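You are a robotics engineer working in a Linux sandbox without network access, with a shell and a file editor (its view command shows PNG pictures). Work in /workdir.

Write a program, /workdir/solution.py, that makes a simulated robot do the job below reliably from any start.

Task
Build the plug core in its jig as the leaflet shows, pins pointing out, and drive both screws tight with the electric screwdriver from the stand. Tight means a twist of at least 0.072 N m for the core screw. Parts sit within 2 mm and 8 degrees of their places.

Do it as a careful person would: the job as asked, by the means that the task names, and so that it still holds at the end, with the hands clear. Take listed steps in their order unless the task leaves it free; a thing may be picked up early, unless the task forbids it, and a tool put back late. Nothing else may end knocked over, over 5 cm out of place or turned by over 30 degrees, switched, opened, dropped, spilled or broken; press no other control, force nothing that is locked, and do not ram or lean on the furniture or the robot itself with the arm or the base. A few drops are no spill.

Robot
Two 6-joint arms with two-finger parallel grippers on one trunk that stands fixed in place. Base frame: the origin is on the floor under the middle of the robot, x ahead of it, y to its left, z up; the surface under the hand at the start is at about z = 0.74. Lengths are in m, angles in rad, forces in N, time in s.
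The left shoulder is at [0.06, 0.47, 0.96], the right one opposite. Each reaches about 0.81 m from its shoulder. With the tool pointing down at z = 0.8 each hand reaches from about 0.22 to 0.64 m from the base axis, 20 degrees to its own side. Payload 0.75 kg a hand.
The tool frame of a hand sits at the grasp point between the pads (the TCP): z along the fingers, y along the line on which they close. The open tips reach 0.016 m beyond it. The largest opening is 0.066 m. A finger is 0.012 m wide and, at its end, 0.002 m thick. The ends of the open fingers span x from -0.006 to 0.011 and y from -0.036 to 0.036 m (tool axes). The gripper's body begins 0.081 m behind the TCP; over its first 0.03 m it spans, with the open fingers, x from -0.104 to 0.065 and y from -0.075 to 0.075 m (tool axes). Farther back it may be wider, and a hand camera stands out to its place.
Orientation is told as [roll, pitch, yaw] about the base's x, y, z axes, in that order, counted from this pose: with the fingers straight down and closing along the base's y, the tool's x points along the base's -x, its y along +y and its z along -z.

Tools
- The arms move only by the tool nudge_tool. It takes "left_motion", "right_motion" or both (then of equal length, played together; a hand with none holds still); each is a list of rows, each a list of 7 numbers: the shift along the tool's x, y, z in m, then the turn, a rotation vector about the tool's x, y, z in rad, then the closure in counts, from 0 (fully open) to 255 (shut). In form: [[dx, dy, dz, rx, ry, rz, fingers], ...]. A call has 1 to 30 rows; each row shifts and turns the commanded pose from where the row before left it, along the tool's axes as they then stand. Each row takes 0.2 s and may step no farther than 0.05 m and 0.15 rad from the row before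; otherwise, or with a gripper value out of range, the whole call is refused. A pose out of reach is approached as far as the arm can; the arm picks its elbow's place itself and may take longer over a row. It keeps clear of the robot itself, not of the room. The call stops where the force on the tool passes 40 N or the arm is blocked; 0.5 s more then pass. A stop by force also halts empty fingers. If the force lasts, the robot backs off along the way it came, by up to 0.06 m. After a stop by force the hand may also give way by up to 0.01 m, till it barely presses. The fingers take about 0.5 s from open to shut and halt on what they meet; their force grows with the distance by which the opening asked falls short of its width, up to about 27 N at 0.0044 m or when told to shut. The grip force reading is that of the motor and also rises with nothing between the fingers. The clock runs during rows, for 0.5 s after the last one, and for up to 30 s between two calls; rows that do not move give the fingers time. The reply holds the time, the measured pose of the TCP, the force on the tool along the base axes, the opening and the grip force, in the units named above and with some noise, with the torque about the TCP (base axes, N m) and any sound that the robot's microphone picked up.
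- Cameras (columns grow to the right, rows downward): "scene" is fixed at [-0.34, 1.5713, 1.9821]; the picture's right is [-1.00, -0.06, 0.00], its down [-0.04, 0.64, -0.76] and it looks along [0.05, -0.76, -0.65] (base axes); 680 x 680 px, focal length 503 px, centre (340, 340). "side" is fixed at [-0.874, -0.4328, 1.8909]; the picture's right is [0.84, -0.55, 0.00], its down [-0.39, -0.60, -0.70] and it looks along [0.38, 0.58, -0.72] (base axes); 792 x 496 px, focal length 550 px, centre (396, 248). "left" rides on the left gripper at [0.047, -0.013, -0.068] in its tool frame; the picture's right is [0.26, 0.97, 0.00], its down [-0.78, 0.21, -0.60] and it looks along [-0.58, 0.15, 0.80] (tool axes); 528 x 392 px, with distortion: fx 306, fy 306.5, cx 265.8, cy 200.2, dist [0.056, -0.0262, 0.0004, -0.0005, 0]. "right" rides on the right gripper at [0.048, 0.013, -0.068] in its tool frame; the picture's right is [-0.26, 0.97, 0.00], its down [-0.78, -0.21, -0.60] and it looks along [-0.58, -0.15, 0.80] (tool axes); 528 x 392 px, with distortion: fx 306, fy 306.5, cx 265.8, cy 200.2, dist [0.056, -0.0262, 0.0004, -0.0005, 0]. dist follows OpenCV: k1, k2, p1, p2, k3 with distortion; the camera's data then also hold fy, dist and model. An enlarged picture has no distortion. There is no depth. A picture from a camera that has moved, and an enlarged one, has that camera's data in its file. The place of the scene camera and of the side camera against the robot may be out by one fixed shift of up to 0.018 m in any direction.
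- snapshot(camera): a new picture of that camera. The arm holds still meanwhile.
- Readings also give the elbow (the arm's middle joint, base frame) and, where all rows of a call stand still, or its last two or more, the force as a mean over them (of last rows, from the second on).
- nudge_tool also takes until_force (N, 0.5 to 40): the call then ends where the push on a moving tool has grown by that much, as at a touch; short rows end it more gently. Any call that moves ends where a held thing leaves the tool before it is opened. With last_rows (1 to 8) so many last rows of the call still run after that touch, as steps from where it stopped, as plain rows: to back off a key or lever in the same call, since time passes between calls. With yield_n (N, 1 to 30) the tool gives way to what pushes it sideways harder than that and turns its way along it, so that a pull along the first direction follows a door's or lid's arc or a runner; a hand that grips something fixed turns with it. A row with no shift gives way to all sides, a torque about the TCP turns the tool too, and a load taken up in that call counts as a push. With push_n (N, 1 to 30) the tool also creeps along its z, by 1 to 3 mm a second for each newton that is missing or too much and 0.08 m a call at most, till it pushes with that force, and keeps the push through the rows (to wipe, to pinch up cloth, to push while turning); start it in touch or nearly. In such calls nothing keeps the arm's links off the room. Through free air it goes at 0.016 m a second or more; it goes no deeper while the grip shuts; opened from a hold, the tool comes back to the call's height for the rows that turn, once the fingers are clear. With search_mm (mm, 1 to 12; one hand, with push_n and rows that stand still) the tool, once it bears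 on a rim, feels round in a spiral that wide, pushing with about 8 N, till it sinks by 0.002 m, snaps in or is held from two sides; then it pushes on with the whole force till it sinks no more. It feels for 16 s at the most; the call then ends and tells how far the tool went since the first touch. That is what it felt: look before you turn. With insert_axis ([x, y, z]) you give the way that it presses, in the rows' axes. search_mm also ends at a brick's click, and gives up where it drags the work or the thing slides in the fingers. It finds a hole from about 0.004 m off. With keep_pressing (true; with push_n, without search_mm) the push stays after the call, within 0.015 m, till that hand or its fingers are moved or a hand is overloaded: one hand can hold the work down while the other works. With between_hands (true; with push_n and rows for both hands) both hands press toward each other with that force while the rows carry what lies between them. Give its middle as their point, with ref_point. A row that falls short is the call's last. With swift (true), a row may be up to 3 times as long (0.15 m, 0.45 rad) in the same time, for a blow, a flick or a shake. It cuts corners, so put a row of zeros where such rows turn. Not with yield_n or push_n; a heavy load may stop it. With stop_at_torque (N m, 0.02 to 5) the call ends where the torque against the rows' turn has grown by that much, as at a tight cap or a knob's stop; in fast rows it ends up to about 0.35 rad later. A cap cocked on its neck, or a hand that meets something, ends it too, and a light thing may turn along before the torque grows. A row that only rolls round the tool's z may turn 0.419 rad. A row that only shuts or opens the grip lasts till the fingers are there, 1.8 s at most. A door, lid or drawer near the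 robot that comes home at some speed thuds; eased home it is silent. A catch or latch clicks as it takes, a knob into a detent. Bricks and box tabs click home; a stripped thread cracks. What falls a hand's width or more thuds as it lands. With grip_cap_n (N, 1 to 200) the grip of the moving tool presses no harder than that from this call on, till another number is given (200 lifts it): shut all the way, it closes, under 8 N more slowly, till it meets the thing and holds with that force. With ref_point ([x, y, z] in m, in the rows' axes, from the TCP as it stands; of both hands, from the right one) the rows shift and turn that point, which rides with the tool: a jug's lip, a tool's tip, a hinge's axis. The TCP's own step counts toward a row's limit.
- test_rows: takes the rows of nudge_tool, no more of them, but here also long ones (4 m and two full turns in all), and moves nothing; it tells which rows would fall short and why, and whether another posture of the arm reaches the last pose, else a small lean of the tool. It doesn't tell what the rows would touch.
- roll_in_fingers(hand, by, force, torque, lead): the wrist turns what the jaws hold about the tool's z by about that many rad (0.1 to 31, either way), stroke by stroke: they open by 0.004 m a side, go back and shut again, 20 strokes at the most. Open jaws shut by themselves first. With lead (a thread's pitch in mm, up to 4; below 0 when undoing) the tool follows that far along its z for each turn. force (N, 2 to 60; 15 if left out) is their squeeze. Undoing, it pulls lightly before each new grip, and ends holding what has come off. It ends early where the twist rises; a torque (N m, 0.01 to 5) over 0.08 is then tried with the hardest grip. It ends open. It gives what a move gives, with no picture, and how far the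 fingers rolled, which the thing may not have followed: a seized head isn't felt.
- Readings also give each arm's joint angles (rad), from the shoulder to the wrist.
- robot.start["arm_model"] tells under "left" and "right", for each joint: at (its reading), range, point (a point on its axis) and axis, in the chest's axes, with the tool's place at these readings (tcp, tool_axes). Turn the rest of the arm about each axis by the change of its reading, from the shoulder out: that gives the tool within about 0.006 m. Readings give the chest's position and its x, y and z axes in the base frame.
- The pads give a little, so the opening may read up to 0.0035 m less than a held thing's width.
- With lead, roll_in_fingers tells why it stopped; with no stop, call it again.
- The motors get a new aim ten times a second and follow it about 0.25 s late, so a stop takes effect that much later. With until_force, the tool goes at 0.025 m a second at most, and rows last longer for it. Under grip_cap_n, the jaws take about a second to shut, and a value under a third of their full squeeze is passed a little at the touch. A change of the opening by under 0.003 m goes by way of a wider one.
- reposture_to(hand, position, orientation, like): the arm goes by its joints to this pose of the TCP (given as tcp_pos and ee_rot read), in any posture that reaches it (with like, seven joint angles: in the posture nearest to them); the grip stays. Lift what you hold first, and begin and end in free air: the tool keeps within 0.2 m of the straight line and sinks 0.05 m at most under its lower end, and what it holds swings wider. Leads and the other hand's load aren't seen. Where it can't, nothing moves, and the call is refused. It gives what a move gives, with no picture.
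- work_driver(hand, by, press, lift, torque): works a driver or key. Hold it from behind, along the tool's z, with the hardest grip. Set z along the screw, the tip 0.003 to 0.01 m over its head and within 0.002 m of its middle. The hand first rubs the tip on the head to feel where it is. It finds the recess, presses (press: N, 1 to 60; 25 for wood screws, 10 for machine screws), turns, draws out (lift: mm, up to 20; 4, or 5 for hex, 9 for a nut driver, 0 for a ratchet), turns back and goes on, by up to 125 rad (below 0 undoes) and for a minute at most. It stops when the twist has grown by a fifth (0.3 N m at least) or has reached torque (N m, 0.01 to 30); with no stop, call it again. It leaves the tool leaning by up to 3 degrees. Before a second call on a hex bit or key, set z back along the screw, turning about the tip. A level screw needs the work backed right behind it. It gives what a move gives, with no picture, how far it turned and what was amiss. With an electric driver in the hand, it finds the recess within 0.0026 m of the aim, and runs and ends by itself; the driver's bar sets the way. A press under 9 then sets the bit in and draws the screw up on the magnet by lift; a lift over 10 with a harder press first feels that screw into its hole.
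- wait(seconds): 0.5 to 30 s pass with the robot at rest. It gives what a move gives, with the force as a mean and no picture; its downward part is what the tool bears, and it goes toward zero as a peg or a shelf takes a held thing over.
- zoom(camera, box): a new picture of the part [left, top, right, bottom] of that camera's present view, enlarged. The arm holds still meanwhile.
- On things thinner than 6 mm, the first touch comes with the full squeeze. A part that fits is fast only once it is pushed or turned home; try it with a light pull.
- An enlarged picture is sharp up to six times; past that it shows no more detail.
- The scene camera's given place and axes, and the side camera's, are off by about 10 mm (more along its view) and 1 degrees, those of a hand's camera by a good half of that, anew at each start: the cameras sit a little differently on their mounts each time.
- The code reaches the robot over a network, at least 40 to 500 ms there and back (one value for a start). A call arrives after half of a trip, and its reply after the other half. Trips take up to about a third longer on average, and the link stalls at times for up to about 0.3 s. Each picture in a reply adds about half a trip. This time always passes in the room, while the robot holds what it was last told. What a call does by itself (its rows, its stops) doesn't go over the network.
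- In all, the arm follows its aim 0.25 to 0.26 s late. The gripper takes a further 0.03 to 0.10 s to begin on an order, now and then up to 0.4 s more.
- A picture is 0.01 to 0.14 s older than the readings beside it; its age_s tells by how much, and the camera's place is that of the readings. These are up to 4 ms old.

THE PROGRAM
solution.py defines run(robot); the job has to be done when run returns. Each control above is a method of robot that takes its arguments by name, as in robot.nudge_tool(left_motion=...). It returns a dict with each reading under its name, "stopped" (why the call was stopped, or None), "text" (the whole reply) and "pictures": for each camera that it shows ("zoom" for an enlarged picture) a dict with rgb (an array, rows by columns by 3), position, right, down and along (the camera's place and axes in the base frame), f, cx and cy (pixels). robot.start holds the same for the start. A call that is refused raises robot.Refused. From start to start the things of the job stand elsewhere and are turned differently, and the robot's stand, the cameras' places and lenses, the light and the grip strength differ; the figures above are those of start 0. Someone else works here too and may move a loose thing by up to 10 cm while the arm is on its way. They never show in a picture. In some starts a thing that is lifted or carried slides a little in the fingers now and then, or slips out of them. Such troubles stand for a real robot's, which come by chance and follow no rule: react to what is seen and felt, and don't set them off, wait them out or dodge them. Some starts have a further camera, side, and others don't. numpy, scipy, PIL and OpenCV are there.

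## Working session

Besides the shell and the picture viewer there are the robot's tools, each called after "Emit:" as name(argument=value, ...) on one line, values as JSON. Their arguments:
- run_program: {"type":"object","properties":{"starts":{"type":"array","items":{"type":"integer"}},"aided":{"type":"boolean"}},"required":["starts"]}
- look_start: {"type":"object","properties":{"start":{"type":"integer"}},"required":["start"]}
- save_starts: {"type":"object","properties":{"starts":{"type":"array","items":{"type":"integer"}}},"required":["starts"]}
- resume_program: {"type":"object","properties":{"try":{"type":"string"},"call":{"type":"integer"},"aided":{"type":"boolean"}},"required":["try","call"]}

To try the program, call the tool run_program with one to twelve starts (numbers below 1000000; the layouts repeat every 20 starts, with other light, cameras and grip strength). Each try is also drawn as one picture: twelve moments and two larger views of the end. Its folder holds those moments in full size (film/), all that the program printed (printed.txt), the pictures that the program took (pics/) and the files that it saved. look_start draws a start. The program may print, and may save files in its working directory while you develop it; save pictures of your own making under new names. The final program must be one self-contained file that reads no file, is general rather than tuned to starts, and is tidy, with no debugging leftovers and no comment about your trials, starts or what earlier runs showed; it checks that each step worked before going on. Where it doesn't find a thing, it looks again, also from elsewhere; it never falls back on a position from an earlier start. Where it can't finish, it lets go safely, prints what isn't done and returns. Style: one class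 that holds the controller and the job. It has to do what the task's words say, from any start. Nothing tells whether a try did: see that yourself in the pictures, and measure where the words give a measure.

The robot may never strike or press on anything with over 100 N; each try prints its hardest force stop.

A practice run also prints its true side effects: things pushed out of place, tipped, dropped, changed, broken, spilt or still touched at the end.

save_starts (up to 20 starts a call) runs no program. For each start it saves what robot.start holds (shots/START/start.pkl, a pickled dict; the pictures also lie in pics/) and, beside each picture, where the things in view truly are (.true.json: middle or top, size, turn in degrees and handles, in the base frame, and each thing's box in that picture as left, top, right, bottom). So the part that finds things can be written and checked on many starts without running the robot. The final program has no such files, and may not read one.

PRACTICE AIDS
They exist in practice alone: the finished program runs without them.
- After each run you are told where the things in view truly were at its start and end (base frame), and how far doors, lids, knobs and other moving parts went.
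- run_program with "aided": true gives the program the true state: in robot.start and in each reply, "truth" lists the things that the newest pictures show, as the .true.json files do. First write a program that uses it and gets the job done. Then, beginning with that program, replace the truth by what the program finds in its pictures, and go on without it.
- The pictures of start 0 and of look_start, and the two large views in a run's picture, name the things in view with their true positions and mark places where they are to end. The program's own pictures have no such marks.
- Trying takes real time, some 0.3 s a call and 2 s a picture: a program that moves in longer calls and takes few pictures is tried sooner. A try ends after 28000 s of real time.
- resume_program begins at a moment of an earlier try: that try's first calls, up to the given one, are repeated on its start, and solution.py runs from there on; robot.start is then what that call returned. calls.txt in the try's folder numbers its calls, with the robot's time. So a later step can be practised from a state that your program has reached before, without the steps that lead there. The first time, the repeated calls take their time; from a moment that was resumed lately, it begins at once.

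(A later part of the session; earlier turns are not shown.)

```bash
cd /workdir && sed -n 1,280p src/e_job.py
```

```text
# ---------------------------------------------------------------- the job

# The leaflet's steps in their order: each part, what it goes into, and where.
SEATS = {
    "shell": ("jig", at(0, 0, JIG_FLOOR)),
    "first fork": ("shell", at(5.95, 6.78, SLOT_FLOOR)),
    "second fork": ("shell", at(5.95, -6.78, SLOT_FLOOR)),
    "divider": ("shell", at(5.45, 0, SLOT_FLOOR)),
    "cutout": ("shell", at(-14.05, 0, SLOT_FLOOR)),
    "carrier": ("shell", at(26.5, 0, SLOT_FLOOR)),
    "cover": ("shell", at(0, 0, SHELL_FLANGE)),
    "first screw": ("cover", at(0, SCREW_HOLE, 4)),
    "second screw": ("cover", at(0, -SCREW_HOLE, 4)),
}
SEAT_DEPTHS = {"shell": 6, "fork": 8, "divider": 8, "cutout": 8, "carrier": 8, "cover": 4, "screw": 12}
GUIDED = 4
ENTRY_TILTS = {"shell": (1.5, 1.5), "fork": (9, 3.5), "divider": (10, 3), "cutout": (5, 6), "carrier": (4, 5),
               "cover": (-1, -1), "screw": (5, 5)}
SCREWS = ("first screw", "second screw")
DRIVER_SOCKET = at(0, 0, 6)
DRIVER_WEIGHT, DRIVING_PRESS = 2.5, 17.0
COLOURS = {"holder": "orange", "tray": "blue", "stand": "pale", "jig": "pale", "shell": "grey", "cover": "grey",
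           "cutout": "pale", "fork": "brass", "divider": "black", "carrier": "black", "screw": "black"}
ALIKE_AFTER = {"fork": 180, "divider": 180, "cutout": 180, "screw": 30, "tray": 180, "stand": 180}
BOLTED = ("stand", "jig")
FIXTURES = ("holder", "tray", *BOLTED)
NAMES = (*FIXTURES, *SEATS, "driver", "leaflet")

ARM_DOUBT = np.r_[np.array([1.2, 1.2, 1.5, 2.5, 2.5, 2.5]) * DEG, 0.02, 0.02, spread(1.5, 1.5, 1.5, 0.5, 0.5, 0.5),
                  np.full(3, 1.0 * MM)]
FAR, CLOSE = spread(15, 15, 10, 3, 3, 4), spread(5, 5, 2, 0.2, 0.2, 3)
POCKETED, UNPROVEN = spread(0.5, 0.5, 0.003, 0.01, 0.01, 2), spread(0.4, 0.4, 2, 2, 2, 3)
THREADED, LOOSE = spread(0.25, 0.25, 3, 0.01, 0.01, 0.01), spread(3, 3, 3, 8, 8, 8)
HELD, SLID = spread(1.5, 1.5, 1.5, 2, 2, 2), spread(4, 2, 4, 5, 14, 5)
WOBBLY = {"fork": spread(0.7, 0.7, 0.1, 8, 0.5, 2), "divider": spread(0.7, 0.7, 0.1, 9, 0.5, 2),
          "cutout": spread(0.7, 0.7, 0.1, 0.5, 2, 3), "carrier": spread(0.7, 0.7, 0.1, 0.5, 4, 3),
          "screw": spread(0.7, 0.7, 0.3, 12, 12, 0.01)}
TOUCH, BUMP = 3.0, 14.0
HOVER = 0.035
OPEN = 66.0


class PlugCoreJob:
    """The controller of both arms and the job that they do.

    A step that goes wrong but can be tried again raises InterruptedError; RuntimeError ends the job.
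    """

    def __init__(self, robot):
        self.robot = robot
        self.joints, self.aim, self.mount, self.nominal_mount = {}, {}, {}, {}
        self.bias = {hand: np.zeros(6) for hand in HANDS}
        self.lean = {hand: np.zeros(6) for hand in HANDS}
        self.closure = {hand: 0 for hand in HANDS}
        self.load = {hand: 0.0 for hand in HANDS}
        self.parked = set()
        self.take(robot.start)
        # One Kalman filter holds the errors of both arms and the places of all free-standing things.
        sizes = [len(ARM_DOUBT)] * 2 + [4] * len(NAMES)
        self.slots = dict(zip(HANDS + NAMES, np.split(np.arange(sum(sizes)), np.cumsum(sizes))))
        self.estimate = np.zeros(sum(sizes))
        self.covariance = np.diag(np.r_[ARM_DOUBT, ARM_DOUBT, np.zeros(4 * len(NAMES))] ** 2)
        # What bears each thing (None if it stands free), its pose on that, and the socket's pose if it is in one.
        self.base, self.local, self.socket = {}, {}, {}
        self.done, self.last_seen = [], {}
        self.driver_attitude = None
        self.overviews = []
        self.setbacks, self.chance = 0, np.random.default_rng(0)

    # ------------------------------------------------------------ where things are

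    def tool(self, hand):
        return true_pose(hand, self.joints[hand], self.estimate[self.slots[hand]])

    def camera(self, hand):
        return self.tool(hand) @ self.mount[hand]

    def joints_for(self, hand, poses):
        """The readings at which the tool truly has one or many poses."""
        errors = self.estimate[self.slots[hand]]
        joints = backward(hand, frame(None, -errors[14:]) @ poses @ inverse(moved(np.eye(4), errors[8:14])))
        return joints - joint_errors(joints - joint_errors(joints, errors), errors)

    def pose_of(self, name, estimate=None):
        if name in HANDS:
            return self.tool(name)
        if self.base[name]:
            return self.pose_of(self.base[name]) @ self.local[name]
        place = (self.estimate if estimate is None else estimate)[self.slots[name]]
        return frame(about_z(place[3]), place[:3]) @ self.local[name]

    def stack_under(self, name):
        """The thing and all that bears it, from the bottom up."""
        return [*self.stack_under(self.base[name]), name] if self.base.get(name) else [name]

    def note_standing(self, name, pose, doubt=0.1, height_doubt=0.3 * MM):
        self.base[name], self.local[name], self.socket[name] = None, frame(pose[:3, :3]), None
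        self.restart(self.slots[name], np.r_[pose[:3, 3], 0], [doubt, doubt, height_doubt, 10 * doubt])

    def restart(self, slot, values, doubts):
        self.estimate[slot] = values
        self.covariance[slot, :] = self.covariance[:, slot] = 0
        self.covariance[slot, slot] = np.square(doubts)

    def note_carried(self, name, base, pose):
        self.base[name], self.local[name], self.socket[name] = base, inverse(self.pose_of(base)) @ pose, None

    def note_seated(self, name, base, socket):
        self.base[name], self.local[name], self.socket[name] = base, socket, socket

    def forget(self, name):
        for other in [other for other, base in self.base.items() if base == name]:
            self.forget(other)
        if self.base[name] != "holder":
            self.last_seen[name] = self.middle_of(name)
        del self.base[name]

    def learn(self, hand, name, seen, doubt):
        """Corrects the arm's errors and the thing's place by the pose in which the camera saw it."""
        def surprise(estimate):
            camera = true_pose(hand, self.joints[hand], estimate[self.slots[hand]]) @ self.mount[hand]
            return step_between(seen, inverse(camera) @ self.pose_of(name, estimate) @ inverse(self.local[name]))

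        slot = self.slots[name]
        if name not in BOLTED:
            self.covariance[slot, slot] += np.square([1 * MM, 1 * MM, 0, 1 * DEG])
        along_sight = np.r_[0.004 * seen[:3, 3] @ seen[:3, :3], 0, 0, 0]
        noise = 9 * doubt + np.diag(spread(0.15, 0.15, 0.15, 0.4, 0.4, 0.3) ** 2) + np.outer(along_sight, along_sight)
        estimate, slopes = self.estimate, np.zeros((6, len(self.estimate)))
        for _ in range(3):
            gap = surprise(estimate)
            for index in np.r_[self.slots[hand], slot]:
                slopes[:, index] = (surprise(estimate + 1e-5 * (np.arange(len(estimate)) == index)) - gap) / 1e-5
            gain = self.covariance @ slopes.T @ np.linalg.inv(slopes @ self.covariance @ slopes.T + noise)
            estimate = self.estimate - gain @ (gap + slopes @ (self.estimate - estimate))
        self.estimate, self.covariance = estimate, self.covariance - gain @ slopes @ self.covariance
        self.covariance = (self.covariance + self.covariance.T) / 2

    # ------------------------------------------------------------ moving

    def take(self, reply):
        self.reading = reply
        for hand in HANDS:
            rotation = Rotation.from_euler("xyz", reply[hand + "_ee_rot"]).as_matrix() @ FINGERS_DOWN
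            self.joints[hand] = backward(hand, frame(rotation, reply[hand + "_tcp_pos"]))

    def opening(self, hand):
        return self.reading[hand + "_width"] / MM

    def force(self, hand):
        """What pushes on the tool, the weight of what it carries aside."""
        felt = self.reading.get(hand + "_mean force", self.reading[hand + "_contact_force"])
        return np.array(felt) + UP * DRIVER_WEIGHT * (self.base.get("driver") == hand)

    def reset_aim(self, hand):
        """Makes the commanded pose known, without moving far."""
        self.aim[hand] = self.joints[hand] - sag(hand, self.joints[hand], self.load[hand]) + self.bias[hand]
        self.lean[hand] = np.zeros(6)
        pose = forward(hand, self.aim[hand])
        angles = Rotation.from_matrix(pose[:3, :3] @ FINGERS_DOWN).as_euler("xyz")
        self.take(self.robot.reposture_to(hand=hand, position=pose[:3, 3].tolist(), orientation=angles.tolist()))

    def send(self, hand, aims):
        """Commands the joints' aims row by row."""
        rows = []
        for aim in aims:
            step = step_between(forward(hand, self.aim[hand]), forward(hand, aim))
            count = 1 + int(max(length(step[:3]) / 0.045, length(step[3:]) / 0.14))
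            poses = [forward(hand, joints) for joints in np.linspace(self.aim[hand], aim, count + 1)]
            rows += [step_between(*pair).tolist() + [self.closure[hand]] for pair in zip(poses, poses[1:])]
            self.aim[hand] = aim
        for first in range(0, len(rows), 30):
            self.take(self.robot.nudge_tool(**{hand + "_motion": rows[first:first + 30]}))
            reason = self.reading["stopped"]
            if reason:
                self.load[hand] = max(self.load[hand], 0)
                self.reset_aim(hand)
                raise InterruptedError(reason)

    def steer(self, hand, route, free=True, extra=0.0):
        """Leads the joints along a route, aiming far enough ahead to overcome their friction.

        In free air, what the joints still lack afterwards is added to later aims.
        """
        here, lean, aims = self.joints[hand], self.lean[hand], []
        for joints in route:
            share = np.clip((joints - here) / (0.0006, 0.001, 0.002, 0.002, 0.002, 0.004), -1, 1)
            here, lean = joints, share * PLAY + (1 - abs(share)) * lean
            aims.append(joints - sag(hand, joints, self.load[hand]) + self.bias[hand] + lean)
        self.send(hand, np.array(aims) + extra)
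        ahead = here + lean - self.joints[hand]
        self.lean[hand] = np.clip(ahead, -PLAY, PLAY)
        if free and length(self.force(hand) * (0.4, 0.4, 1)) < TOUCH + 0.5:
            change = (ahead - self.lean[hand]) * (0.7, 0.7, 0.6, 0.4, 0.25, 0.4)
            self.bias[hand] = np.clip(self.bias[hand] + change, -0.025, 0.025)

    def approach(self, hand, goal, point=TIP, tolerance=0.7 * MM, tries=6, stride=8 * MM):
        """Brings a point of the tool straight to its goal, correcting by the readings on the way."""
        start = self.tool(hand)
        way = gap_between(start, goal, point)
        count = int(length(way[:3]) / stride) + 1
        for k in range(1, count + tries):
            share = min(k / count, 1)
            rotation = turn(share * way[3:]) @ start[:3, :3]
            target = frame(rotation, apply(start, point) + share * way[:3] - rotation @ point)
            self.steer(hand, [self.joints_toward(hand, target, point)])
            if length(self.force(hand)) > BUMP:
                self.relax(hand)
                raise InterruptedError("the hand has met something")
            gap = gap_between(self.tool(hand), goal, point)
            if k >= count and length(gap[:3] * (1, 1, 0.7)) < tolerance and length(gap[3:]) < 20 * tolerance:
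                break

    def lower(self, hand, goal, point=TIP, stride=2 * MM):
        """Lets a point of the tool down till it is at its goal or something bears it."""
        def left():
            return -gap_between(self.tool(hand), goal, point)[2]

        weight = self.load[hand]
        for _ in range(int(left() / stride) + 6):
            before = left()
            if before < 0.7 * MM or self.force(hand)[2] > TOUCH:
                break
            self.steer(hand, [self.joints_toward(hand, raised(goal, max(before - stride, 0)), point)], False)
            self.load[hand] -= 1.0 * (before - left() < 0.3 * MM)
        self.load[hand] = weight

    def relax(self, hand):
        """Takes the push off the joints, so that the arm stays put when the fingers open or shut."""
        self.lean[hand] = np.zeros(6)
        self.steer(hand, [self.joints[hand]], False)

    def joints_toward(self, hand, goal, point):
        """Joints that put the point at its goal, sparing the sticky big joints where the wrist can do it."""
        gap = gap_between(self.tool(hand), goal, point)
        if length(gap[:3]) > 4 * MM or length(gap[3:]) > 3 * DEG:
            return self.joints_for(hand, goal)
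        weights = 1 / spread(0.2, 0.2, 0.4, 0.6, 0.6, 0.6)
        slopes = arm_jacobian(hand, self.joints[hand], point) * weights[:, None]
        reluctance = np.array([0.006, 0.006, 0.003, 0.02, 0.02, 0.05]) ** -2
        return self.joints[hand] + np.linalg.solve(slopes.T @ slopes + np.diag(reluctance), slopes.T @ (gap * weights))

    def set_fingers(self, hand, opening):
        self.closure[hand] = int(round(255 * (1 - np.clip(opening / OPEN, 0, 1))))
        self.send(hand, [self.aim[hand]])

    def obstacles(self, *ignored):
        return height_maps([{"model": SHAPES[kind_of(name)], "pose": self.pose_of(name)}
                            for name, base in self.base.items() if name not in ignored and base not in HANDS])

    def clearance(self, hand, poses, opening, maps):
        """For each pose of the tool, the height to spare under hand and forearm."""
        spare = [headroom(heights, poses, points) - margin * MM
                 for heights, points, margin in zip(maps, hand_points(opening), (0.6, 2, 7))]
        forearm = forearm_points(hand, backward(hand, poses))
        return np.min([*spare, np.min(forearm[..., 2] - height_under(maps[-1], forearm), 1)], 0)

    def route_to(self, hand, goal):
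        """Joint angles, row by row, that lift the hand over what stands between it and the goal."""
        start, maps = self.tool(hand), self.obstacles()
        errors = self.estimate[self.slots[hand]]
        load = [apply(self.local[name], SHAPES[kind_of(name)]["points"][::4])
                for name, base in self.base.items() if base == hand]
        best = (-np.inf, None)
        for rise, pull in sorted(itertools.product((0, 0.03, 0.06, 0.1, 0.15, 0.21, 0.28), (0, 0.05, 0.11)), key=sum):
            level = min(start[2, 3], goal[2, 3]) + rise
            up, down = (self.joints_for(hand, np.array([raised(pose, share * max(level - pose[2, 3], 0))
                                                        for share in (0, 0.33, 0.67, 1)])) for pose in (start, goal))
            middle = forward(hand, (up[-1] + down[-1]) / 2)
            middle = backward(hand, shifted(middle, pull * unit((SHOULDERS[hand] - middle[:3, 3]) * (1, 0.3, 0))))
            corners = np.vstack([up, np.r_[middle[:3], (up[-1, 3:] + down[-1, 3:]) / 2], down[::-1]])
            corners[1:-1] = np.clip(corners[1:-1], LOWEST - 0.1, HIGHEST + 0.03)
            effort = np.r_[0, np.cumsum(length(np.diff(corners, axis=0) / (0.07, 0.07, 0.12, 0.14, 0.14, 0.14)))]
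            eased = np.sin(np.linspace(0, np.pi / 2, int(1.3 * effort[-1]) + 4)[1:]) ** 2 * effort[-1]
            route, probes = (np.stack([np.interp(marks, effort, column) for column in corners.T], 1)
                             for marks in (eased, np.arange(0, effort[-1] + 0.2, 0.2)))
            poses = np.array([true_pose(hand, joints, errors) for joints in probes])
            tight, wide = (np.min([self.clearance(hand, poses, self.opening(hand), maps[k:])]
                                  + [headroom(maps[2 * k], poses, points) for points in load], 0) for k in (0, 1))
            from_ends = np.min([length(poses[:, :3, 3] - end[:3, 3]) + 0.1 * length(poses[:, :3, 0] - end[:3, 0])
```

```bash
cd /workdir && sed -n 281,540p src/e_job.py
```

```text
                                for end in (start, goal)], 0)
            score = (10 * np.minimum(tight - min(tight[0], 0), 0).min()
                     + np.minimum(wide - 0.012, 0)[from_ends > 0.03].sum() / 100)
            best = max(best, (score, route), key=lambda option: option[0])
            if score == 0:
                break
        return best[1]

    def travel(self, hand, goal):
        other = HANDS[hand == "left"]
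        if other not in self.parked and other not in self.base.values():
            self.park(other)
        self.parked.discard(hand)
        self.restart(self.slots[hand][14:], 0, ARM_DOUBT[14:])
        route = self.route_to(hand, goal)
        self.steer(hand, [*route, route[-1]])

    def park(self, hand):
        self.steer(hand, self.route_to(hand, hand_pose((0.3, SHOULDERS[hand][1] * 1.12, 1.03), 0, 0)))
        self.parked.add(hand)

    # ------------------------------------------------------------ looking

    def picture(self, hand, centre=None, radius=0.0):
        """A picture of the hand's camera, enlarged to a ball round `centre` if that is given."""
        lens = self.robot.start["pictures"][hand]
        size = full = np.array(lens["rgb"].shape[1::-1])
        corner = np.zeros(2)
        if centre is not None:
            point = apply(inverse(self.camera(hand)), centre)
            size = full * np.clip(2 * radius / max(point[2], NEAR) * lens["f"] / full[1], 1 / 6, 1)
            corner = np.clip(project(as_picture(lens), point) - size / 2, 0, full - size)
        shot = self.robot.zoom(camera=hand, box=np.r_[corner, corner + size].astype(int).tolist())["pictures"]["zoom"]
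        axes = Rotation.from_matrix(np.c_[shot["right"], shot["down"], shot["along"]]).as_matrix()
        camera = frame(axes, shot["position"])
        self.nominal_mount.setdefault(hand, inverse(forward(hand, self.joints[hand])) @ camera)
        self.joints[hand] = backward(hand, camera @ inverse(self.nominal_mount[hand]))
        return as_picture(shot)

    def scene(self, hand, doubts):
        """Bodies and groups as the camera should see them; a free-standing thing doubted carries all that stand."""
        to_camera = inverse(self.camera(hand))
        bodies = [{"name": "fingers", "model": fingers_shape(self.opening(hand)), "pose": inverse(self.mount[hand]),
                   "groups": [], "fitted": False}]
        groups, anchor = dict.fromkeys(doubts), [name for name in doubts if not self.base[name]]
        for name in self.base:
            pose, stack = to_camera @ self.pose_of(name), self.stack_under(name)
            carriers = [other for other in doubts if other in stack or other in anchor and hand not in stack]
            bodies.append({"name": name, "model": SHAPES[kind_of(name)], "pose": pose, "groups": carriers,
                           "fitted": name in doubts, "match": 0.0, "shown": 0.0})
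            if name in doubts:
                pivot = (bodies[0]["pose"] @ frame(None, PAD) if self.base[name] == hand else
                         pose if self.base[name] else pose @ inverse(self.local[name]))
                step = np.zeros(6) if self.socket[name] is None else step_between(self.socket[name], self.local[name])
                groups[name] = {"pose": pivot, "spread": doubts[name], "step": step, "groups": carriers}
        return bodies, groups

    def study(self, hand, picture, doubts):
        """Fits the doubted things to a picture and notes their poses; returns the names of those seen.

        If the first is a free-standing thing, it is the mark by which the arm's readings are corrected.
        """
        bodies, groups = track(picture, *self.scene(hand, doubts))
        seen = {body["name"] for body in bodies if body["fitted"] and body["shown"] > 60
                and body["match"] > (0.7 if body["name"] in POCKETS else 0.55)}
        poses = {hand: inverse(self.mount[hand]), **{body["name"]: body["pose"] for body in bodies}}
        for name, group in groups.items():
            base = self.base[name]
            if not base and name not in seen:
                return set()
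            if not base:
                self.learn(hand, name, group["pose"], group["doubt"])
            elif name in seen:
                self.local[name] = inverse(poses[base]) @ poses[name]
        return seen

    def find_mount(self, hand):
        """Finds how the camera sits on the hand from the outline of its fingers."""
        fits = []
        for opening in (40, OPEN):
            self.set_fingers(hand, opening)
            picture = self.picture(hand)
            pose = inverse(self.nominal_mount[hand])
            fingers = {"name": "fingers", "model": fingers_shape(self.opening(hand)), "pose": pose,
                       "groups": ["fingers"], "fitted": True}
            groups = {"fingers": {"pose": pose, "spread": spread(6, 6, 6, 0.4, 0.4, 0.4), "step": np.zeros(6)}}
            trials = [np.r_[pose[2, :3] * depth * MM, 0, 0, 0] for depth in range(-12, 13, 3)]
            step = best_shift(shrunk(picture, 3), [fingers], groups, "fingers", GREEN, 25, trials)[1]
            move_group([fingers], groups, "fingers", step)
            fits += [body for body in track(picture, [fingers], groups)[0] if body["match"] > 0.55]
        if fits:
            steps = [step_between(pose, body["pose"]) for body in fits]
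            self.mount[hand] = inverse(moved(pose, np.mean(steps, 0)))
        return bool(fits)

    def scan(self, hand, names):
        """Looks over the hand's whole view for those of the things whose places are unknown."""
        wide = self.picture(hand)
        masks = colour_masks(wide)
        self.overviews.append((hand, self.joints[hand], wide, masks))
        for name in FIXTURES:
            if name in self.base and self.share_in_view(hand, wide, name) > 0.7:
                if not self.study(hand, wide, {name: FAR}) and name not in BOLTED:
                    self.forget(name)
        for name in (*FIXTURES, *names):
            for votes, point in self.patches(hand, wide, masks, name) if name not in self.base else ():
                if self.recognise(hand, wide, votes, point, name):
                    break

    def share_in_view(self, hand, picture, name):
        bodies, _ = self.scene(hand, {})
        body = next(body for body in bodies if body["name"] == name)
        pixels = project(picture, apply(body["pose"], body["model"]["points"]))
        free = sample(render(picture, bodies[:1], GREEN)[2], pixels, cv2.INTER_NEAREST) < 0
        return np.mean(free & np.all((pixels > 0) & (pixels < picture["rgb"].shape[1::-1]), 1))

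    def patches(self, hand, picture, masks, name):
        """Patches of the thing's colour and size that nothing known explains: votes for it, and its place."""
        kind, camera = kind_of(name), self.camera(hand)
        bodies, _ = self.scene(hand, {})
        alike = [body for body in bodies[1:] if COLOURS.get(kind_of(body["name"])) in (None, COLOURS[kind])]
        hidden = cv2.dilate(render(picture, bodies[:1] + alike, GREEN)[2], np.ones((7, 7))) >= 0
        votes = np.float32(np.where(masks[COLOURS[kind]], 1, -1) * ~hidden)
        mark, size = (masks["red"], 0.02) if kind == "stand" else (masks[COLOURS[kind]], size_of(name))
        heights = self.obstacles(*NAMES * (name in FIXTURES))[0] + (0.108 if kind == "stand" else 0.006)
        found = []
        for outline in cv2.findContours(np.uint8(mark & ~hidden), cv2.RETR_LIST, cv2.CHAIN_APPROX_NONE)[0]:
            if cv2.contourArea(outline, True) < -6:
                middle, sides, _ = cv2.minAreaRect(outline)
                depths = np.arange(0.05, 0.7, MM)
                sight = apply(camera, np.outer(depths, sight_lines(picture, middle)))
                hit = np.argmax(sight[:, 2] < height_under(heights, sight))
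                ratio = (max(sides) + 1) * depths[hit] / picture["f"] / size
                if hit and 0.4 < ratio < 1.7 and self.on_bench(sight[hit]):
                    found.append((abs(np.log(ratio)), sight[hit]))
        return [(votes, point) for _, point in sorted(found, key=lambda patch: patch[0])[:3]]

    def on_bench(self, points, margin=0.0):
        """Whether points lie over this station's part of the bench, to which the jig is bolted."""
        if "jig" not in self.base:
            return np.all(abs(points[..., :2] - (0.44, 0)) < (0.28, 0.52), -1)
        return np.all(abs(apply(inverse(self.pose_of("jig")), points)[..., :2]) + margin < (0.385, 0.23), -1)

    def likely_poses(self, hand, wide, votes, spot, kind, rests, count):
        """The attitudes and poses (camera frame) in which a thing near that spot best covers its patch."""
        size, options = size_of(kind), []
        for rest in rests:
            yaws = np.arange(0, 360 if rest[2, 2] < 0.999 else ALIKE_AFTER.get(kind, 360), 6 if size > 0.1 else 15)
            poses = np.array([frame(about_z((yaw - 180) * DEG), spot) @ rest for yaw in yaws])
            fits = outline_fits(wide, votes, SHAPES[kind], inverse(self.camera(hand)) @ poses, 0.35 * size)
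            options += [(kind, rest, pose) for score, pose in fits[:count] if score > 0.3]
        return options

    def best_pose(self, hand, picture, name, options, doubt):
        """Fits the options to the picture's edges and returns the best one's body, with its attitude and doubt."""
        fits = []
        for kind, rest, pose in options:
            bodies = self.scene(hand, {})[0][:1 if name in FIXTURES else None]
            bodies.append({"name": name, "kind": kind, "rest": rest, "model": SHAPES[kind], "pose": pose,
                           "groups": [name], "fitted": True})
            if kind == "stand":
                bodies.insert(1, dict(bodies[-1], name="driver", model=SHAPES["driver"], fitted=False))
            pivot = frame(self.camera(hand)[:3, :3].T, pose[:3, 3])
            groups = {name: {"pose": pivot, "spread": doubt, "step": np.zeros(6)}}
            refine(shrunk(picture, 3), bodies, groups, GREEN, (8, 5, 3))
            fits.append((bodies, groups))
        fits = [track(picture, *fit) for fit in sorted(fits, key=lambda fit: -evidence(fit[0]))[:4]]
        bodies, groups = max(fits, key=lambda fit: evidence(fit[0]))
        return dict(bodies[-1], doubt=groups[name].get("doubt"))

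    def recognise(self, hand, wide, votes, point, name):
        """Tries the thing in every attitude on a patch of its colour, and notes it if it fits."""
        kind, size = kind_of(name), size_of(name)
        spot = np.r_[point[:2], TABLE if name in FIXTURES else height_under(self.obstacles()[0], point)]
        options = [option for rival in (("shell", "cover") if kind in ("shell", "cover") else (kind,))
                   for option in self.likely_poses(hand, wide, votes, spot, rival, resting_poses(rival), 8)]
        prop = self.prop_near(spot, size) if name in self.last_seen and name not in FIXTURES else None
        if not options and not prop:
            return False
        if options:
            point = apply(self.camera(hand) @ options[0][2], SHAPES[kind]["points"].mean(0))
        close = self.picture(hand, point, 0.8 * size + 0.01)
        doubt = spread(15, 15, 10 if size > 0.04 else 4, 3, 3, 10)
        found = [self.best_pose(hand, close, name, options, doubt)] if options else []
        if prop and not (found and found[0]["match"] > 0.88):
            options = self.likely_poses(hand, wide, votes, spot, kind, leaning_poses(kind), 2)
            found += [dict(self.best_pose(hand, close, name, options, LOOSE * 1.5), prop=prop)] if options else []
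        found = [body for body in found if body["match"] > (0.72 if name in POCKETS else 0.6)
                 and body["kind"] == kind and body["shown"] > 1.3 * size / body["pose"][2, 3] * close["f"]]
        if found:
            self.note_found(hand, max(found, key=lambda body: evidence([body]) * (0.8 if "prop" in body else 1)), spot[2])
        return bool(found)

    def note_found(self, hand, body, floor):
        name, pose = body["name"], self.camera(hand) @ body["pose"]
        if "prop" in body:
            return self.note_carried(name, body["prop"], pose)
        on_floor = pose @ inverse(body["rest"])
        pose = frame(about_z(yaw_of(on_floor)), (*on_floor[:2, 3], floor)) @ body["rest"]
        self.note_standing(name, pose, height_doubt=(0.5 if floor < TABLE + 5 * MM else 2) * MM)
        self.learn(hand, name, body["pose"] @ inverse(self.local[name]), body["doubt"])
        if name == "stand" and "driver" not in (*self.base, *self.last_seen):
            self.note_seated("driver", "stand", DRIVER_SOCKET)

    def prop_near(self, point, reach):
        """The fixture, if any, against which a thing at that point may lean."""
        for name in set(FIXTURES) & set(self.base):
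            if np.all(abs(apply(inverse(self.pose_of(name)), point)[:2]) < SHAPES[name]["points"].max(0)[:2] + reach / 2):
                return name

    def find_leaflet(self):
        """Finds the leaflet's easel as a long straight border between green table and white paper."""
        cell = 0.005
        ground = lattice(np.arange(0, 1.1, cell), np.arange(-0.8, 0.8, cell), [TABLE]).reshape(220, 320, 3)
        green = pale = np.zeros(ground.shape[:2], bool)
        for hand, joints, picture, masks in self.overviews:
            camera = true_pose(hand, joints, self.estimate[self.slots[hand]]) @ self.mount[hand]
            pixels = np.float32(project(picture, apply(inverse(camera), ground)))
            green = green | (cv2.remap(np.uint8(masks["green"]), pixels, None, cv2.INTER_NEAREST) > 0)
            pale = pale | (cv2.remap(np.uint8(masks["pale"]), pixels, None, cv2.INTER_NEAREST) > 0)
        votes = np.float32(np.where(green, -1, pale))
        offsets = lattice(np.arange(-55, 56), np.arange(-55, 56), [0]).reshape(111, 111, 3) * cell
        fits = []
        for yaw in np.arange(-135, -44, 1.5) * DEG:
            along, back, _ = np.moveaxis(offsets @ about_z(yaw), -1, 0)
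            stencil = np.where((abs(along) < 0.21) & (back > 0), 1, -1) * (abs(along) < 0.25) * (abs(back) < 0.03)
            scores = cv2.filter2D(votes, -1, np.float32(stencil / abs(stencil).sum())) * (ground[..., 0] < 0.75)
            scores *= abs(ground[..., 1]) < 0.45
            fits.append((scores.max(), frame(about_z(yaw), ground.reshape(-1, 3)[scores.argmax()])))
        score, pose = max(fits, key=lambda fit: fit[0])
        if score > 0.45:
            self.note_standing("leaflet", pose)
            for name in [name for name in SEATS if name in self.base]:
                along, back, _ = apply(inverse(pose), self.middle_of(name))
                if back > 0 and abs(along) < 0.21 + back:
                    del self.base[name]

    def survey(self):
        """Looks over the bench from above with both hands."""
        for hand in HANDS:
            self.reset_aim(hand)
        for pitch, heading in ((-8, 0), (5, 20), (-15, -20)):
            for hand, side in (("right", -1), ("left", 1)):
                for y in (0.02, 0.14, 0.26)[::-side]:
                    self.travel(hand, hand_pose((0.25, side * y, 1.04), -side * (8 + heading) * DEG, pitch * DEG))
                    if hand in self.mount or self.find_mount(hand):
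                        self.scan(hand, ("shell", "cover", "cutout"))
            self.find_leaflet()
            if all(name in self.base for name in (*FIXTURES, "leaflet")):
                break
```

```bash
cd /workdir && cat src/f_handle.py
```

```text
    def middle_of(self, name):
        return apply(self.pose_of(name), SHAPES[kind_of(name)]["points"].mean(0))

    def doubts_about(self, hand, name):
        """How far the thing may be off, with all that it stands in or bears, and what the hand holds."""
        bottoms = (self.stack_under(name)[0], hand)
        stacks = sorted((self.stack_under(other) for other in self.base), key=len)
        return {stack[-1]: HELD if hand in stack else THREADED if "cover" in stack[:-1] else POCKETED if stack[1:]
                else CLOSE for stack in stacks if stack[0] in bottoms}

    def look_at(self, hand, name, radius=0.035):
        return self.study(hand, self.picture(hand, self.middle_of(name), radius), self.doubts_about(hand, name))

    def views_of(self, point, distance):
        """Hands and poses from which a camera sees the point, the easiest first, each from another side."""
        maps, views = self.obstacles(), []
        for hand in self.mount:
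            bearing = np.arctan2(*(point - SHOULDERS[hand])[1::-1])
            spot = apply(self.mount[hand], unit(np.array([0, -0.2, 1])) * distance)
            angles = lattice(np.arange(-150, 151, 30), (-45, -30, -15, 0), [0])[:, :2]
            poses = np.array([hand_pose(point, bearing + side * DEG, pitch * DEG) @ frame(None, TIP - spot)
                              for side, pitch in angles])
            sight = np.linspace(self.mount[hand][:3, 3], spot, 20)
            costs = strain(self.joints_for(hand, poses)) + np.sum(((angles - (0, -15)) / (120, 40)) ** 2, 1)
            costs += 3 * (headroom(maps[1], poses, sight) < -0.025)
            costs[self.clearance(hand, poses, OPEN, maps[1:]) < 0.012] = np.inf
            views += [(cost, hand, pose) for cost, pose in zip(costs, poses) if np.isfinite(cost)]
        chosen = []
        for _, hand, pose in sorted(views, key=lambda view: view[0]):
            if all(length((pose @ self.mount[hand] - other @ self.mount[by])[:3, 3]) > 0.45 * distance
                   for by, other in chosen):
                chosen.append((hand, pose))
        return chosen

    def find(self, name, near=(0.35, 0, TABLE)):
        """Looks for a thing all over the bench, beginning near a point."""
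        spots = lattice((0.26, 0.41, 0.56), np.arange(-0.375, 0.4, 0.15), [TABLE])
        for point, count in [(np.r_[near[:2], TABLE], 3)] + [(spot, 1) for spot in spots[length(spots - near).argsort()]]:
            if name in self.base:
                return
            for hand, pose in (self.views_of(point, 0.24) or self.views_of(point, 0.36))[:count]:
                self.travel(hand, pose)
                self.scan(hand, [name])
                if name in self.base:
                    return
        raise RuntimeError(f"the {name} is nowhere to be seen")

    def look_into_holder(self):
        """Notes which way round the holder stands and which of the small parts are in its pockets."""
        self.find("holder")
        for hand, pose in self.views_of(self.middle_of("holder"), 0.19)[:3]:
            wanted = [name for name in POCKETS if name not in self.base]
            if not wanted:
                break
            self.travel(hand, pose)
            picture = self.picture(hand, self.middle_of("holder"), 0.08)
            self.study(hand, picture, {"holder": FAR})
            known, guesses = self.local["holder"], []
            for angle in (0,) if "holder" in self.base.values() else (0, np.pi):
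                self.local["holder"] = known @ frame(about_z(angle))
                for name in wanted:
                    self.note_seated(name, "holder", at(*POCKETS[name], SLOT_FLOOR))
                guesses.append((self.study(hand, picture, self.doubts_about(hand, "holder")), self.local["holder"]))
            seen, self.local["holder"] = max(guesses, key=lambda guess: len(guess[0]))
            for name in wanted:
                self.local[name] = self.socket[name]
                if name not in seen:
                    self.forget(name)

    # ------------------------------------------------------------ planning

    def seats_of(self, name):
        """The part's poses in its seat, in the frame of what it goes into."""
        return [SEATS[name][1] @ frame(about_z(angle * DEG))
                for angle in range(0, 360, ALIKE_AFTER.get(kind_of(name), 360))]

    def grip_costs(self, hand, name, pose, maps):
        """Cost and joints for each grip on the part at that pose; tight room for the fingers costs extra."""
        table = GRIPS[kind_of(name)]
        tools = pose @ table["pose"]
        joints = self.joints_for(hand, tools)
        costs = table["cost"] / 2 + strain(joints) + strain(self.joints_for(hand, frame(None, HOVER * UP) @ tools))
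        for width in np.unique(table["width"][np.isfinite(costs)]):
            for gap, penalty in ((1, np.inf), (5, np.inf), (10, 1.5)):
                rows = (table["width"] == width) & np.isfinite(costs)
                if rows.any():
                    costs[rows] += np.where(self.clearance(hand, tools[rows], width + gap, maps) > 0, 0, penalty)
        return costs, joints

    def plan_move(self, name, goals):
        """The cheapest way to bring a part to one of several poses: cost, hand, grip's number, goal's number."""
        maps, plans = self.obstacles(name), []
        for hand in self.mount:
            taking, start = self.grip_costs(hand, name, self.pose_of(name), maps)
            placing, ends = map(np.array, zip(*[self.grip_costs(hand, name, goal, maps) for goal in goals]))
            costs = taking + placing + (ends - start) ** 2 @ (0, 0, 0, 1 if name == "driver" else 0.02, 0, 0.01)
            goal, grip = np.unravel_index(costs.argmin(), costs.shape)
            plans.append((costs.min(), hand, grip, goal))
        return min(plans)

    def free_spots(self, name):
        """Points on the table with the most room round them, near where both arms reach."""
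        room = cv2.distanceTransform(np.uint8(self.obstacles(name)[0] < TABLE + MM), cv2.DIST_L2, 3) * MM
        spots = lattice(np.arange(0.24, 0.5, 0.01), np.arange(-0.3, 0.3, 0.01), [TABLE])
        scores = np.minimum(height_under(room, spots), size_of(name) / 2 + 0.03) - 0.1 * length(spots[:, :2] - (0.3, 0))
        chosen = []
        for _ in range(4):
            chosen.append(spots[scores.argmax()])
            scores[length(spots - chosen[-1]) < 0.05] = -np.inf
        return chosen

    def plan_stopover(self, name, goals):
        """Hand, grip and a pose on the table from which the part can be taken anew, on its way to a goal."""
        maps, hands = self.obstacles(name), list(self.mount)

        def costs(pose):
            return np.concatenate([self.grip_costs(hand, name, pose, maps)[0] for hand in hands])

        taking, placing = costs(self.pose_of(name)), np.min([costs(goal) for goal in goals], 0)
        stops = [frame(about_z(yaw * DEG), spot) @ resting_poses(kind_of(name))[0] for spot in self.free_spots(name)
                 for yaw in range(0, 360, 30)]
        there = np.array([costs(stop) for stop in stops])
        totals = taking + there + np.min(there + placing, 1)[:, None]
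        if not np.isfinite(totals.min()):
            raise RuntimeError(f"no hand can bring the {name} to its place")
        stop, hand, grip = np.unravel_index(totals.argmin(), (len(stops), len(hands), len(taking) // len(hands)))
        return hands[hand], grip, stops[stop]

    # ------------------------------------------------------------ handling the parts

    def open_round(self, hand, name, pose, width):
        """Opens the fingers round a part as far as there is room at that pose of the tool."""
        maps = self.obstacles(name)
        gaps = [gap for gap in (7, 10) if self.clearance(hand, pose[None], width + gap, maps)[0] > 0]
        self.set_fingers(hand, width + max(gaps, default=5))

    def pinch(self, hand, name, width):
        self.set_fingers(hand, 0)
        if not -min(4, width / 2) < self.opening(hand) - width < 1.5:
            self.set_fingers(hand, max(self.opening(hand), width) + 6)
            raise InterruptedError(f"the fingers missed the {name}")
        self.note_carried(name, hand, self.pose_of(name))

    def rise(self, hand, gently, height):
        tool = self.tool(hand)
        self.approach(hand, raised(tool, gently), tolerance=2 * MM, stride=4 * MM, tries=1)
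        self.approach(hand, raised(tool, height), tolerance=4 * MM, stride=HOVER, tries=1)

    def confirm(self, hand, name, radius):
        """Looks at a thing that is to be taken, and forgets its place if it is not there."""
        for width in (radius, 2 * radius):
            seen = self.look_at(hand, name, width)
            if name in seen:
                return
        self.forget(next(other for other in self.stack_under(name) if other not in (*seen, *BOLTED, *self.done)))
        raise InterruptedError(f"the {name} is not where it was")

    def pick(self, name, hand, number):
        grip, width = (GRIPS[kind_of(name)][key][number] for key in ("pose", "width"))
        self.set_fingers(hand, width + 24)
        self.travel(hand, raised(self.pose_of(name) @ grip, HOVER))
        self.confirm(hand, name, 0.06)
        self.open_round(hand, name, self.pose_of(name) @ grip, width)
        self.approach(hand, raised(self.pose_of(name) @ grip, 12 * MM), tolerance=1.5 * MM, stride=12 * MM, tries=4)
        self.confirm(hand, name, 0.035)
        self.approach(hand, self.pose_of(name) @ grip, stride=5 * MM)
        self.pinch(hand, name, width)
        self.rise(hand, 9 * MM, HOVER)

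    def stir(self, hand, poses, radii, point=TIP):
        """Leads the tool through poses while the wrist circles a point of it by the given radii."""
        angles = 1.15 * np.arange(len(poses))
        sideways = np.linalg.pinv(arm_jacobian(hand, self.joints[hand], point)[[0, 1, 5], 3:], 0.05)[:, :2]
        circles = np.c_[np.cos(angles), np.sin(angles)] * np.array(radii)[:, None] @ sideways.T
        self.steer(hand, self.joints_for(hand, np.array(poses)), False, np.pad(circles, ((0, 0), (3, 0))))

    def let_go(self, name, hand):
        """Opens the fingers without letting the arm spring down or aside."""
        tool = self.tool(hand)
        self.steer(hand, [self.joints_for(hand, raised(tool, -0.5 * MM))], False)
        self.open_round(hand, name, tool, self.opening(hand))

    def set_down(self, name, hand, pose):
        def goal(height):
            return raised(pose, height) @ inverse(self.local[name])

        self.travel(hand, goal(HOVER))
        self.scan(hand, ())
        self.look_at(hand, name)
        self.approach(hand, goal(4 * MM), tolerance=1.5 * MM, stride=16 * MM, tries=3)
        self.stir(hand, [goal(height * MM) for height in range(3, -6, -1)], np.zeros(9))
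        self.let_go(name, hand)
        self.note_standing(name, pose, 5 * MM)
        self.rise(hand, 7 * MM, HOVER)

    def feel_in(self, name, hand, seat, depth, corner):
        """Sets the held part on its seat, one corner first, and works it in under a light push."""
        tilt = np.cross(UP, np.r_[np.minimum(0.6 / np.array(FOOTPRINTS[kind_of(name)]), 5 * DEG) * corner, 0])

        def pose(slide, level, lean):
            return moved(seat, np.r_[slide * corner * MM, level * MM, lean * tilt]) @ inverse(self.local[name])

        def height():
            return (self.pose_of(name)[2, 3] - seat[2, 3]) / MM

        self.approach(hand, pose(-0.7, depth + 2.5, 1), self.local[name][:3, 3], tolerance=1 * MM, tries=4)
        rows = np.arange(20)
        course = [np.interp(rows, (0, 4, 12, 18), marks) for marks in
                  ((-0.7, -0.7, 1.5, 0), (depth + 1, depth - 3.5, depth - 5, depth - 6), (1, 1, 0.8, 0))]
        self.stir(hand, [pose(*row) for row in zip(*course)], np.interp(rows, (3, 6, 16, 19), (0, MM, MM, 0)))
        for press in (2.5, 4, 6):
            before = height()
            self.stir(hand, [pose(0, min(before - 4, max(-press, before - 7)), 0)] * 7, [0.9 * MM] * 6 + [0])
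            if not 1.2 < height() < depth - 1.5:
                break
        return height() < depth - 2

    def see_both(self, name, hand, base, radius):
        """Measures the held part and its seat in one picture; the part may have slid in the fingers."""
        for width in (radius, 0.07):
            picture = self.picture(hand, self.middle_of(base), width)
            for held in (HELD, LOOSE):
                if {base, name} <= self.study(hand, picture, {**self.doubts_about(hand, base), name: held}):
                    return
        raise InterruptedError(f"the {name} cannot be made out over the {base}")

    def insert(self, name, hand, seat):
        base, depth = SEATS[name][0], SEAT_DEPTHS[kind_of(name)]

        def goal(height):
            return raised(self.pose_of(base) @ seat, height) @ inverse(self.local[name])

        self.travel(hand, goal(HOVER))
        self.see_both(name, hand, base, 0.06)
        for corner in np.array([(1, 1), (-1, -1), (1, -1), (-1, 1)]):
            self.approach(hand, goal((depth + 12) * MM), self.local[name][:3, 3], 1.5 * MM, 3, HOVER)
            self.see_both(name, hand, base, 0.05 if base == "jig" else 0.035)
            if self.feel_in(name, hand, self.pose_of(base) @ seat, depth, corner):
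                break
        else:
            raise InterruptedError(f"the {name} does not go in")
        self.let_go(name, hand)
        self.note_seated(name, base, seat)
        self.rise(hand, 7 * MM, 25 * MM)
        self.set_fingers(hand, OPEN)

    def sits_right(self, hand, name):
        seen = self.look_at(hand, name, 0.045)
        off = step_between(self.socket[name], self.local[name])
        return name in seen and length(off[:3]) < 1.6 * MM and (abs(off[5]) < 7 * DEG or kind_of(name) == "screw")

    def check_seat(self, name, hand):
        """Makes sure that a part sits home, if need be from other sides."""
        if self.sits_right(hand, name):
            return
        for hand, pose in self.views_of(self.middle_of(name), 0.14)[:2]:
            self.travel(hand, pose)
            if self.sits_right(hand, name):
                return
        picture = self.picture(hand, self.middle_of(name), 0.045)
        if name in self.study(hand, picture, {**self.doubts_about(hand, name), name: LOOSE}):
            self.note_carried(name, self.base[name], self.pose_of(name))
        else:
            self.forget(name)
        raise InterruptedError(f"the {name} does not sit right")

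    def fit(self, name):
        """Brings a part from wherever it is into its seat."""
        if name in POCKETS and name not in self.base and name not in self.last_seen:
            self.look_into_holder()
        self.find(name, self.last_seen.get(name, self.middle_of("stand")))
        seats = self.seats_of(name)
        for _ in range(3):
            goals = [self.pose_of(SEATS[name][0]) @ seat for seat in seats]
            cost, hand, grip, goal = self.plan_move(name, goals)
            if np.isfinite(cost):
                self.pick(name, hand, grip)
                self.insert(name, hand, seats[goal])
                return self.check_seat(name, hand)
            hand, grip, stop = self.plan_stopover(name, goals)
            self.pick(name, hand, grip)
            self.set_down(name, hand, stop)
        raise InterruptedError(f"the {name} stays out of reach")
```

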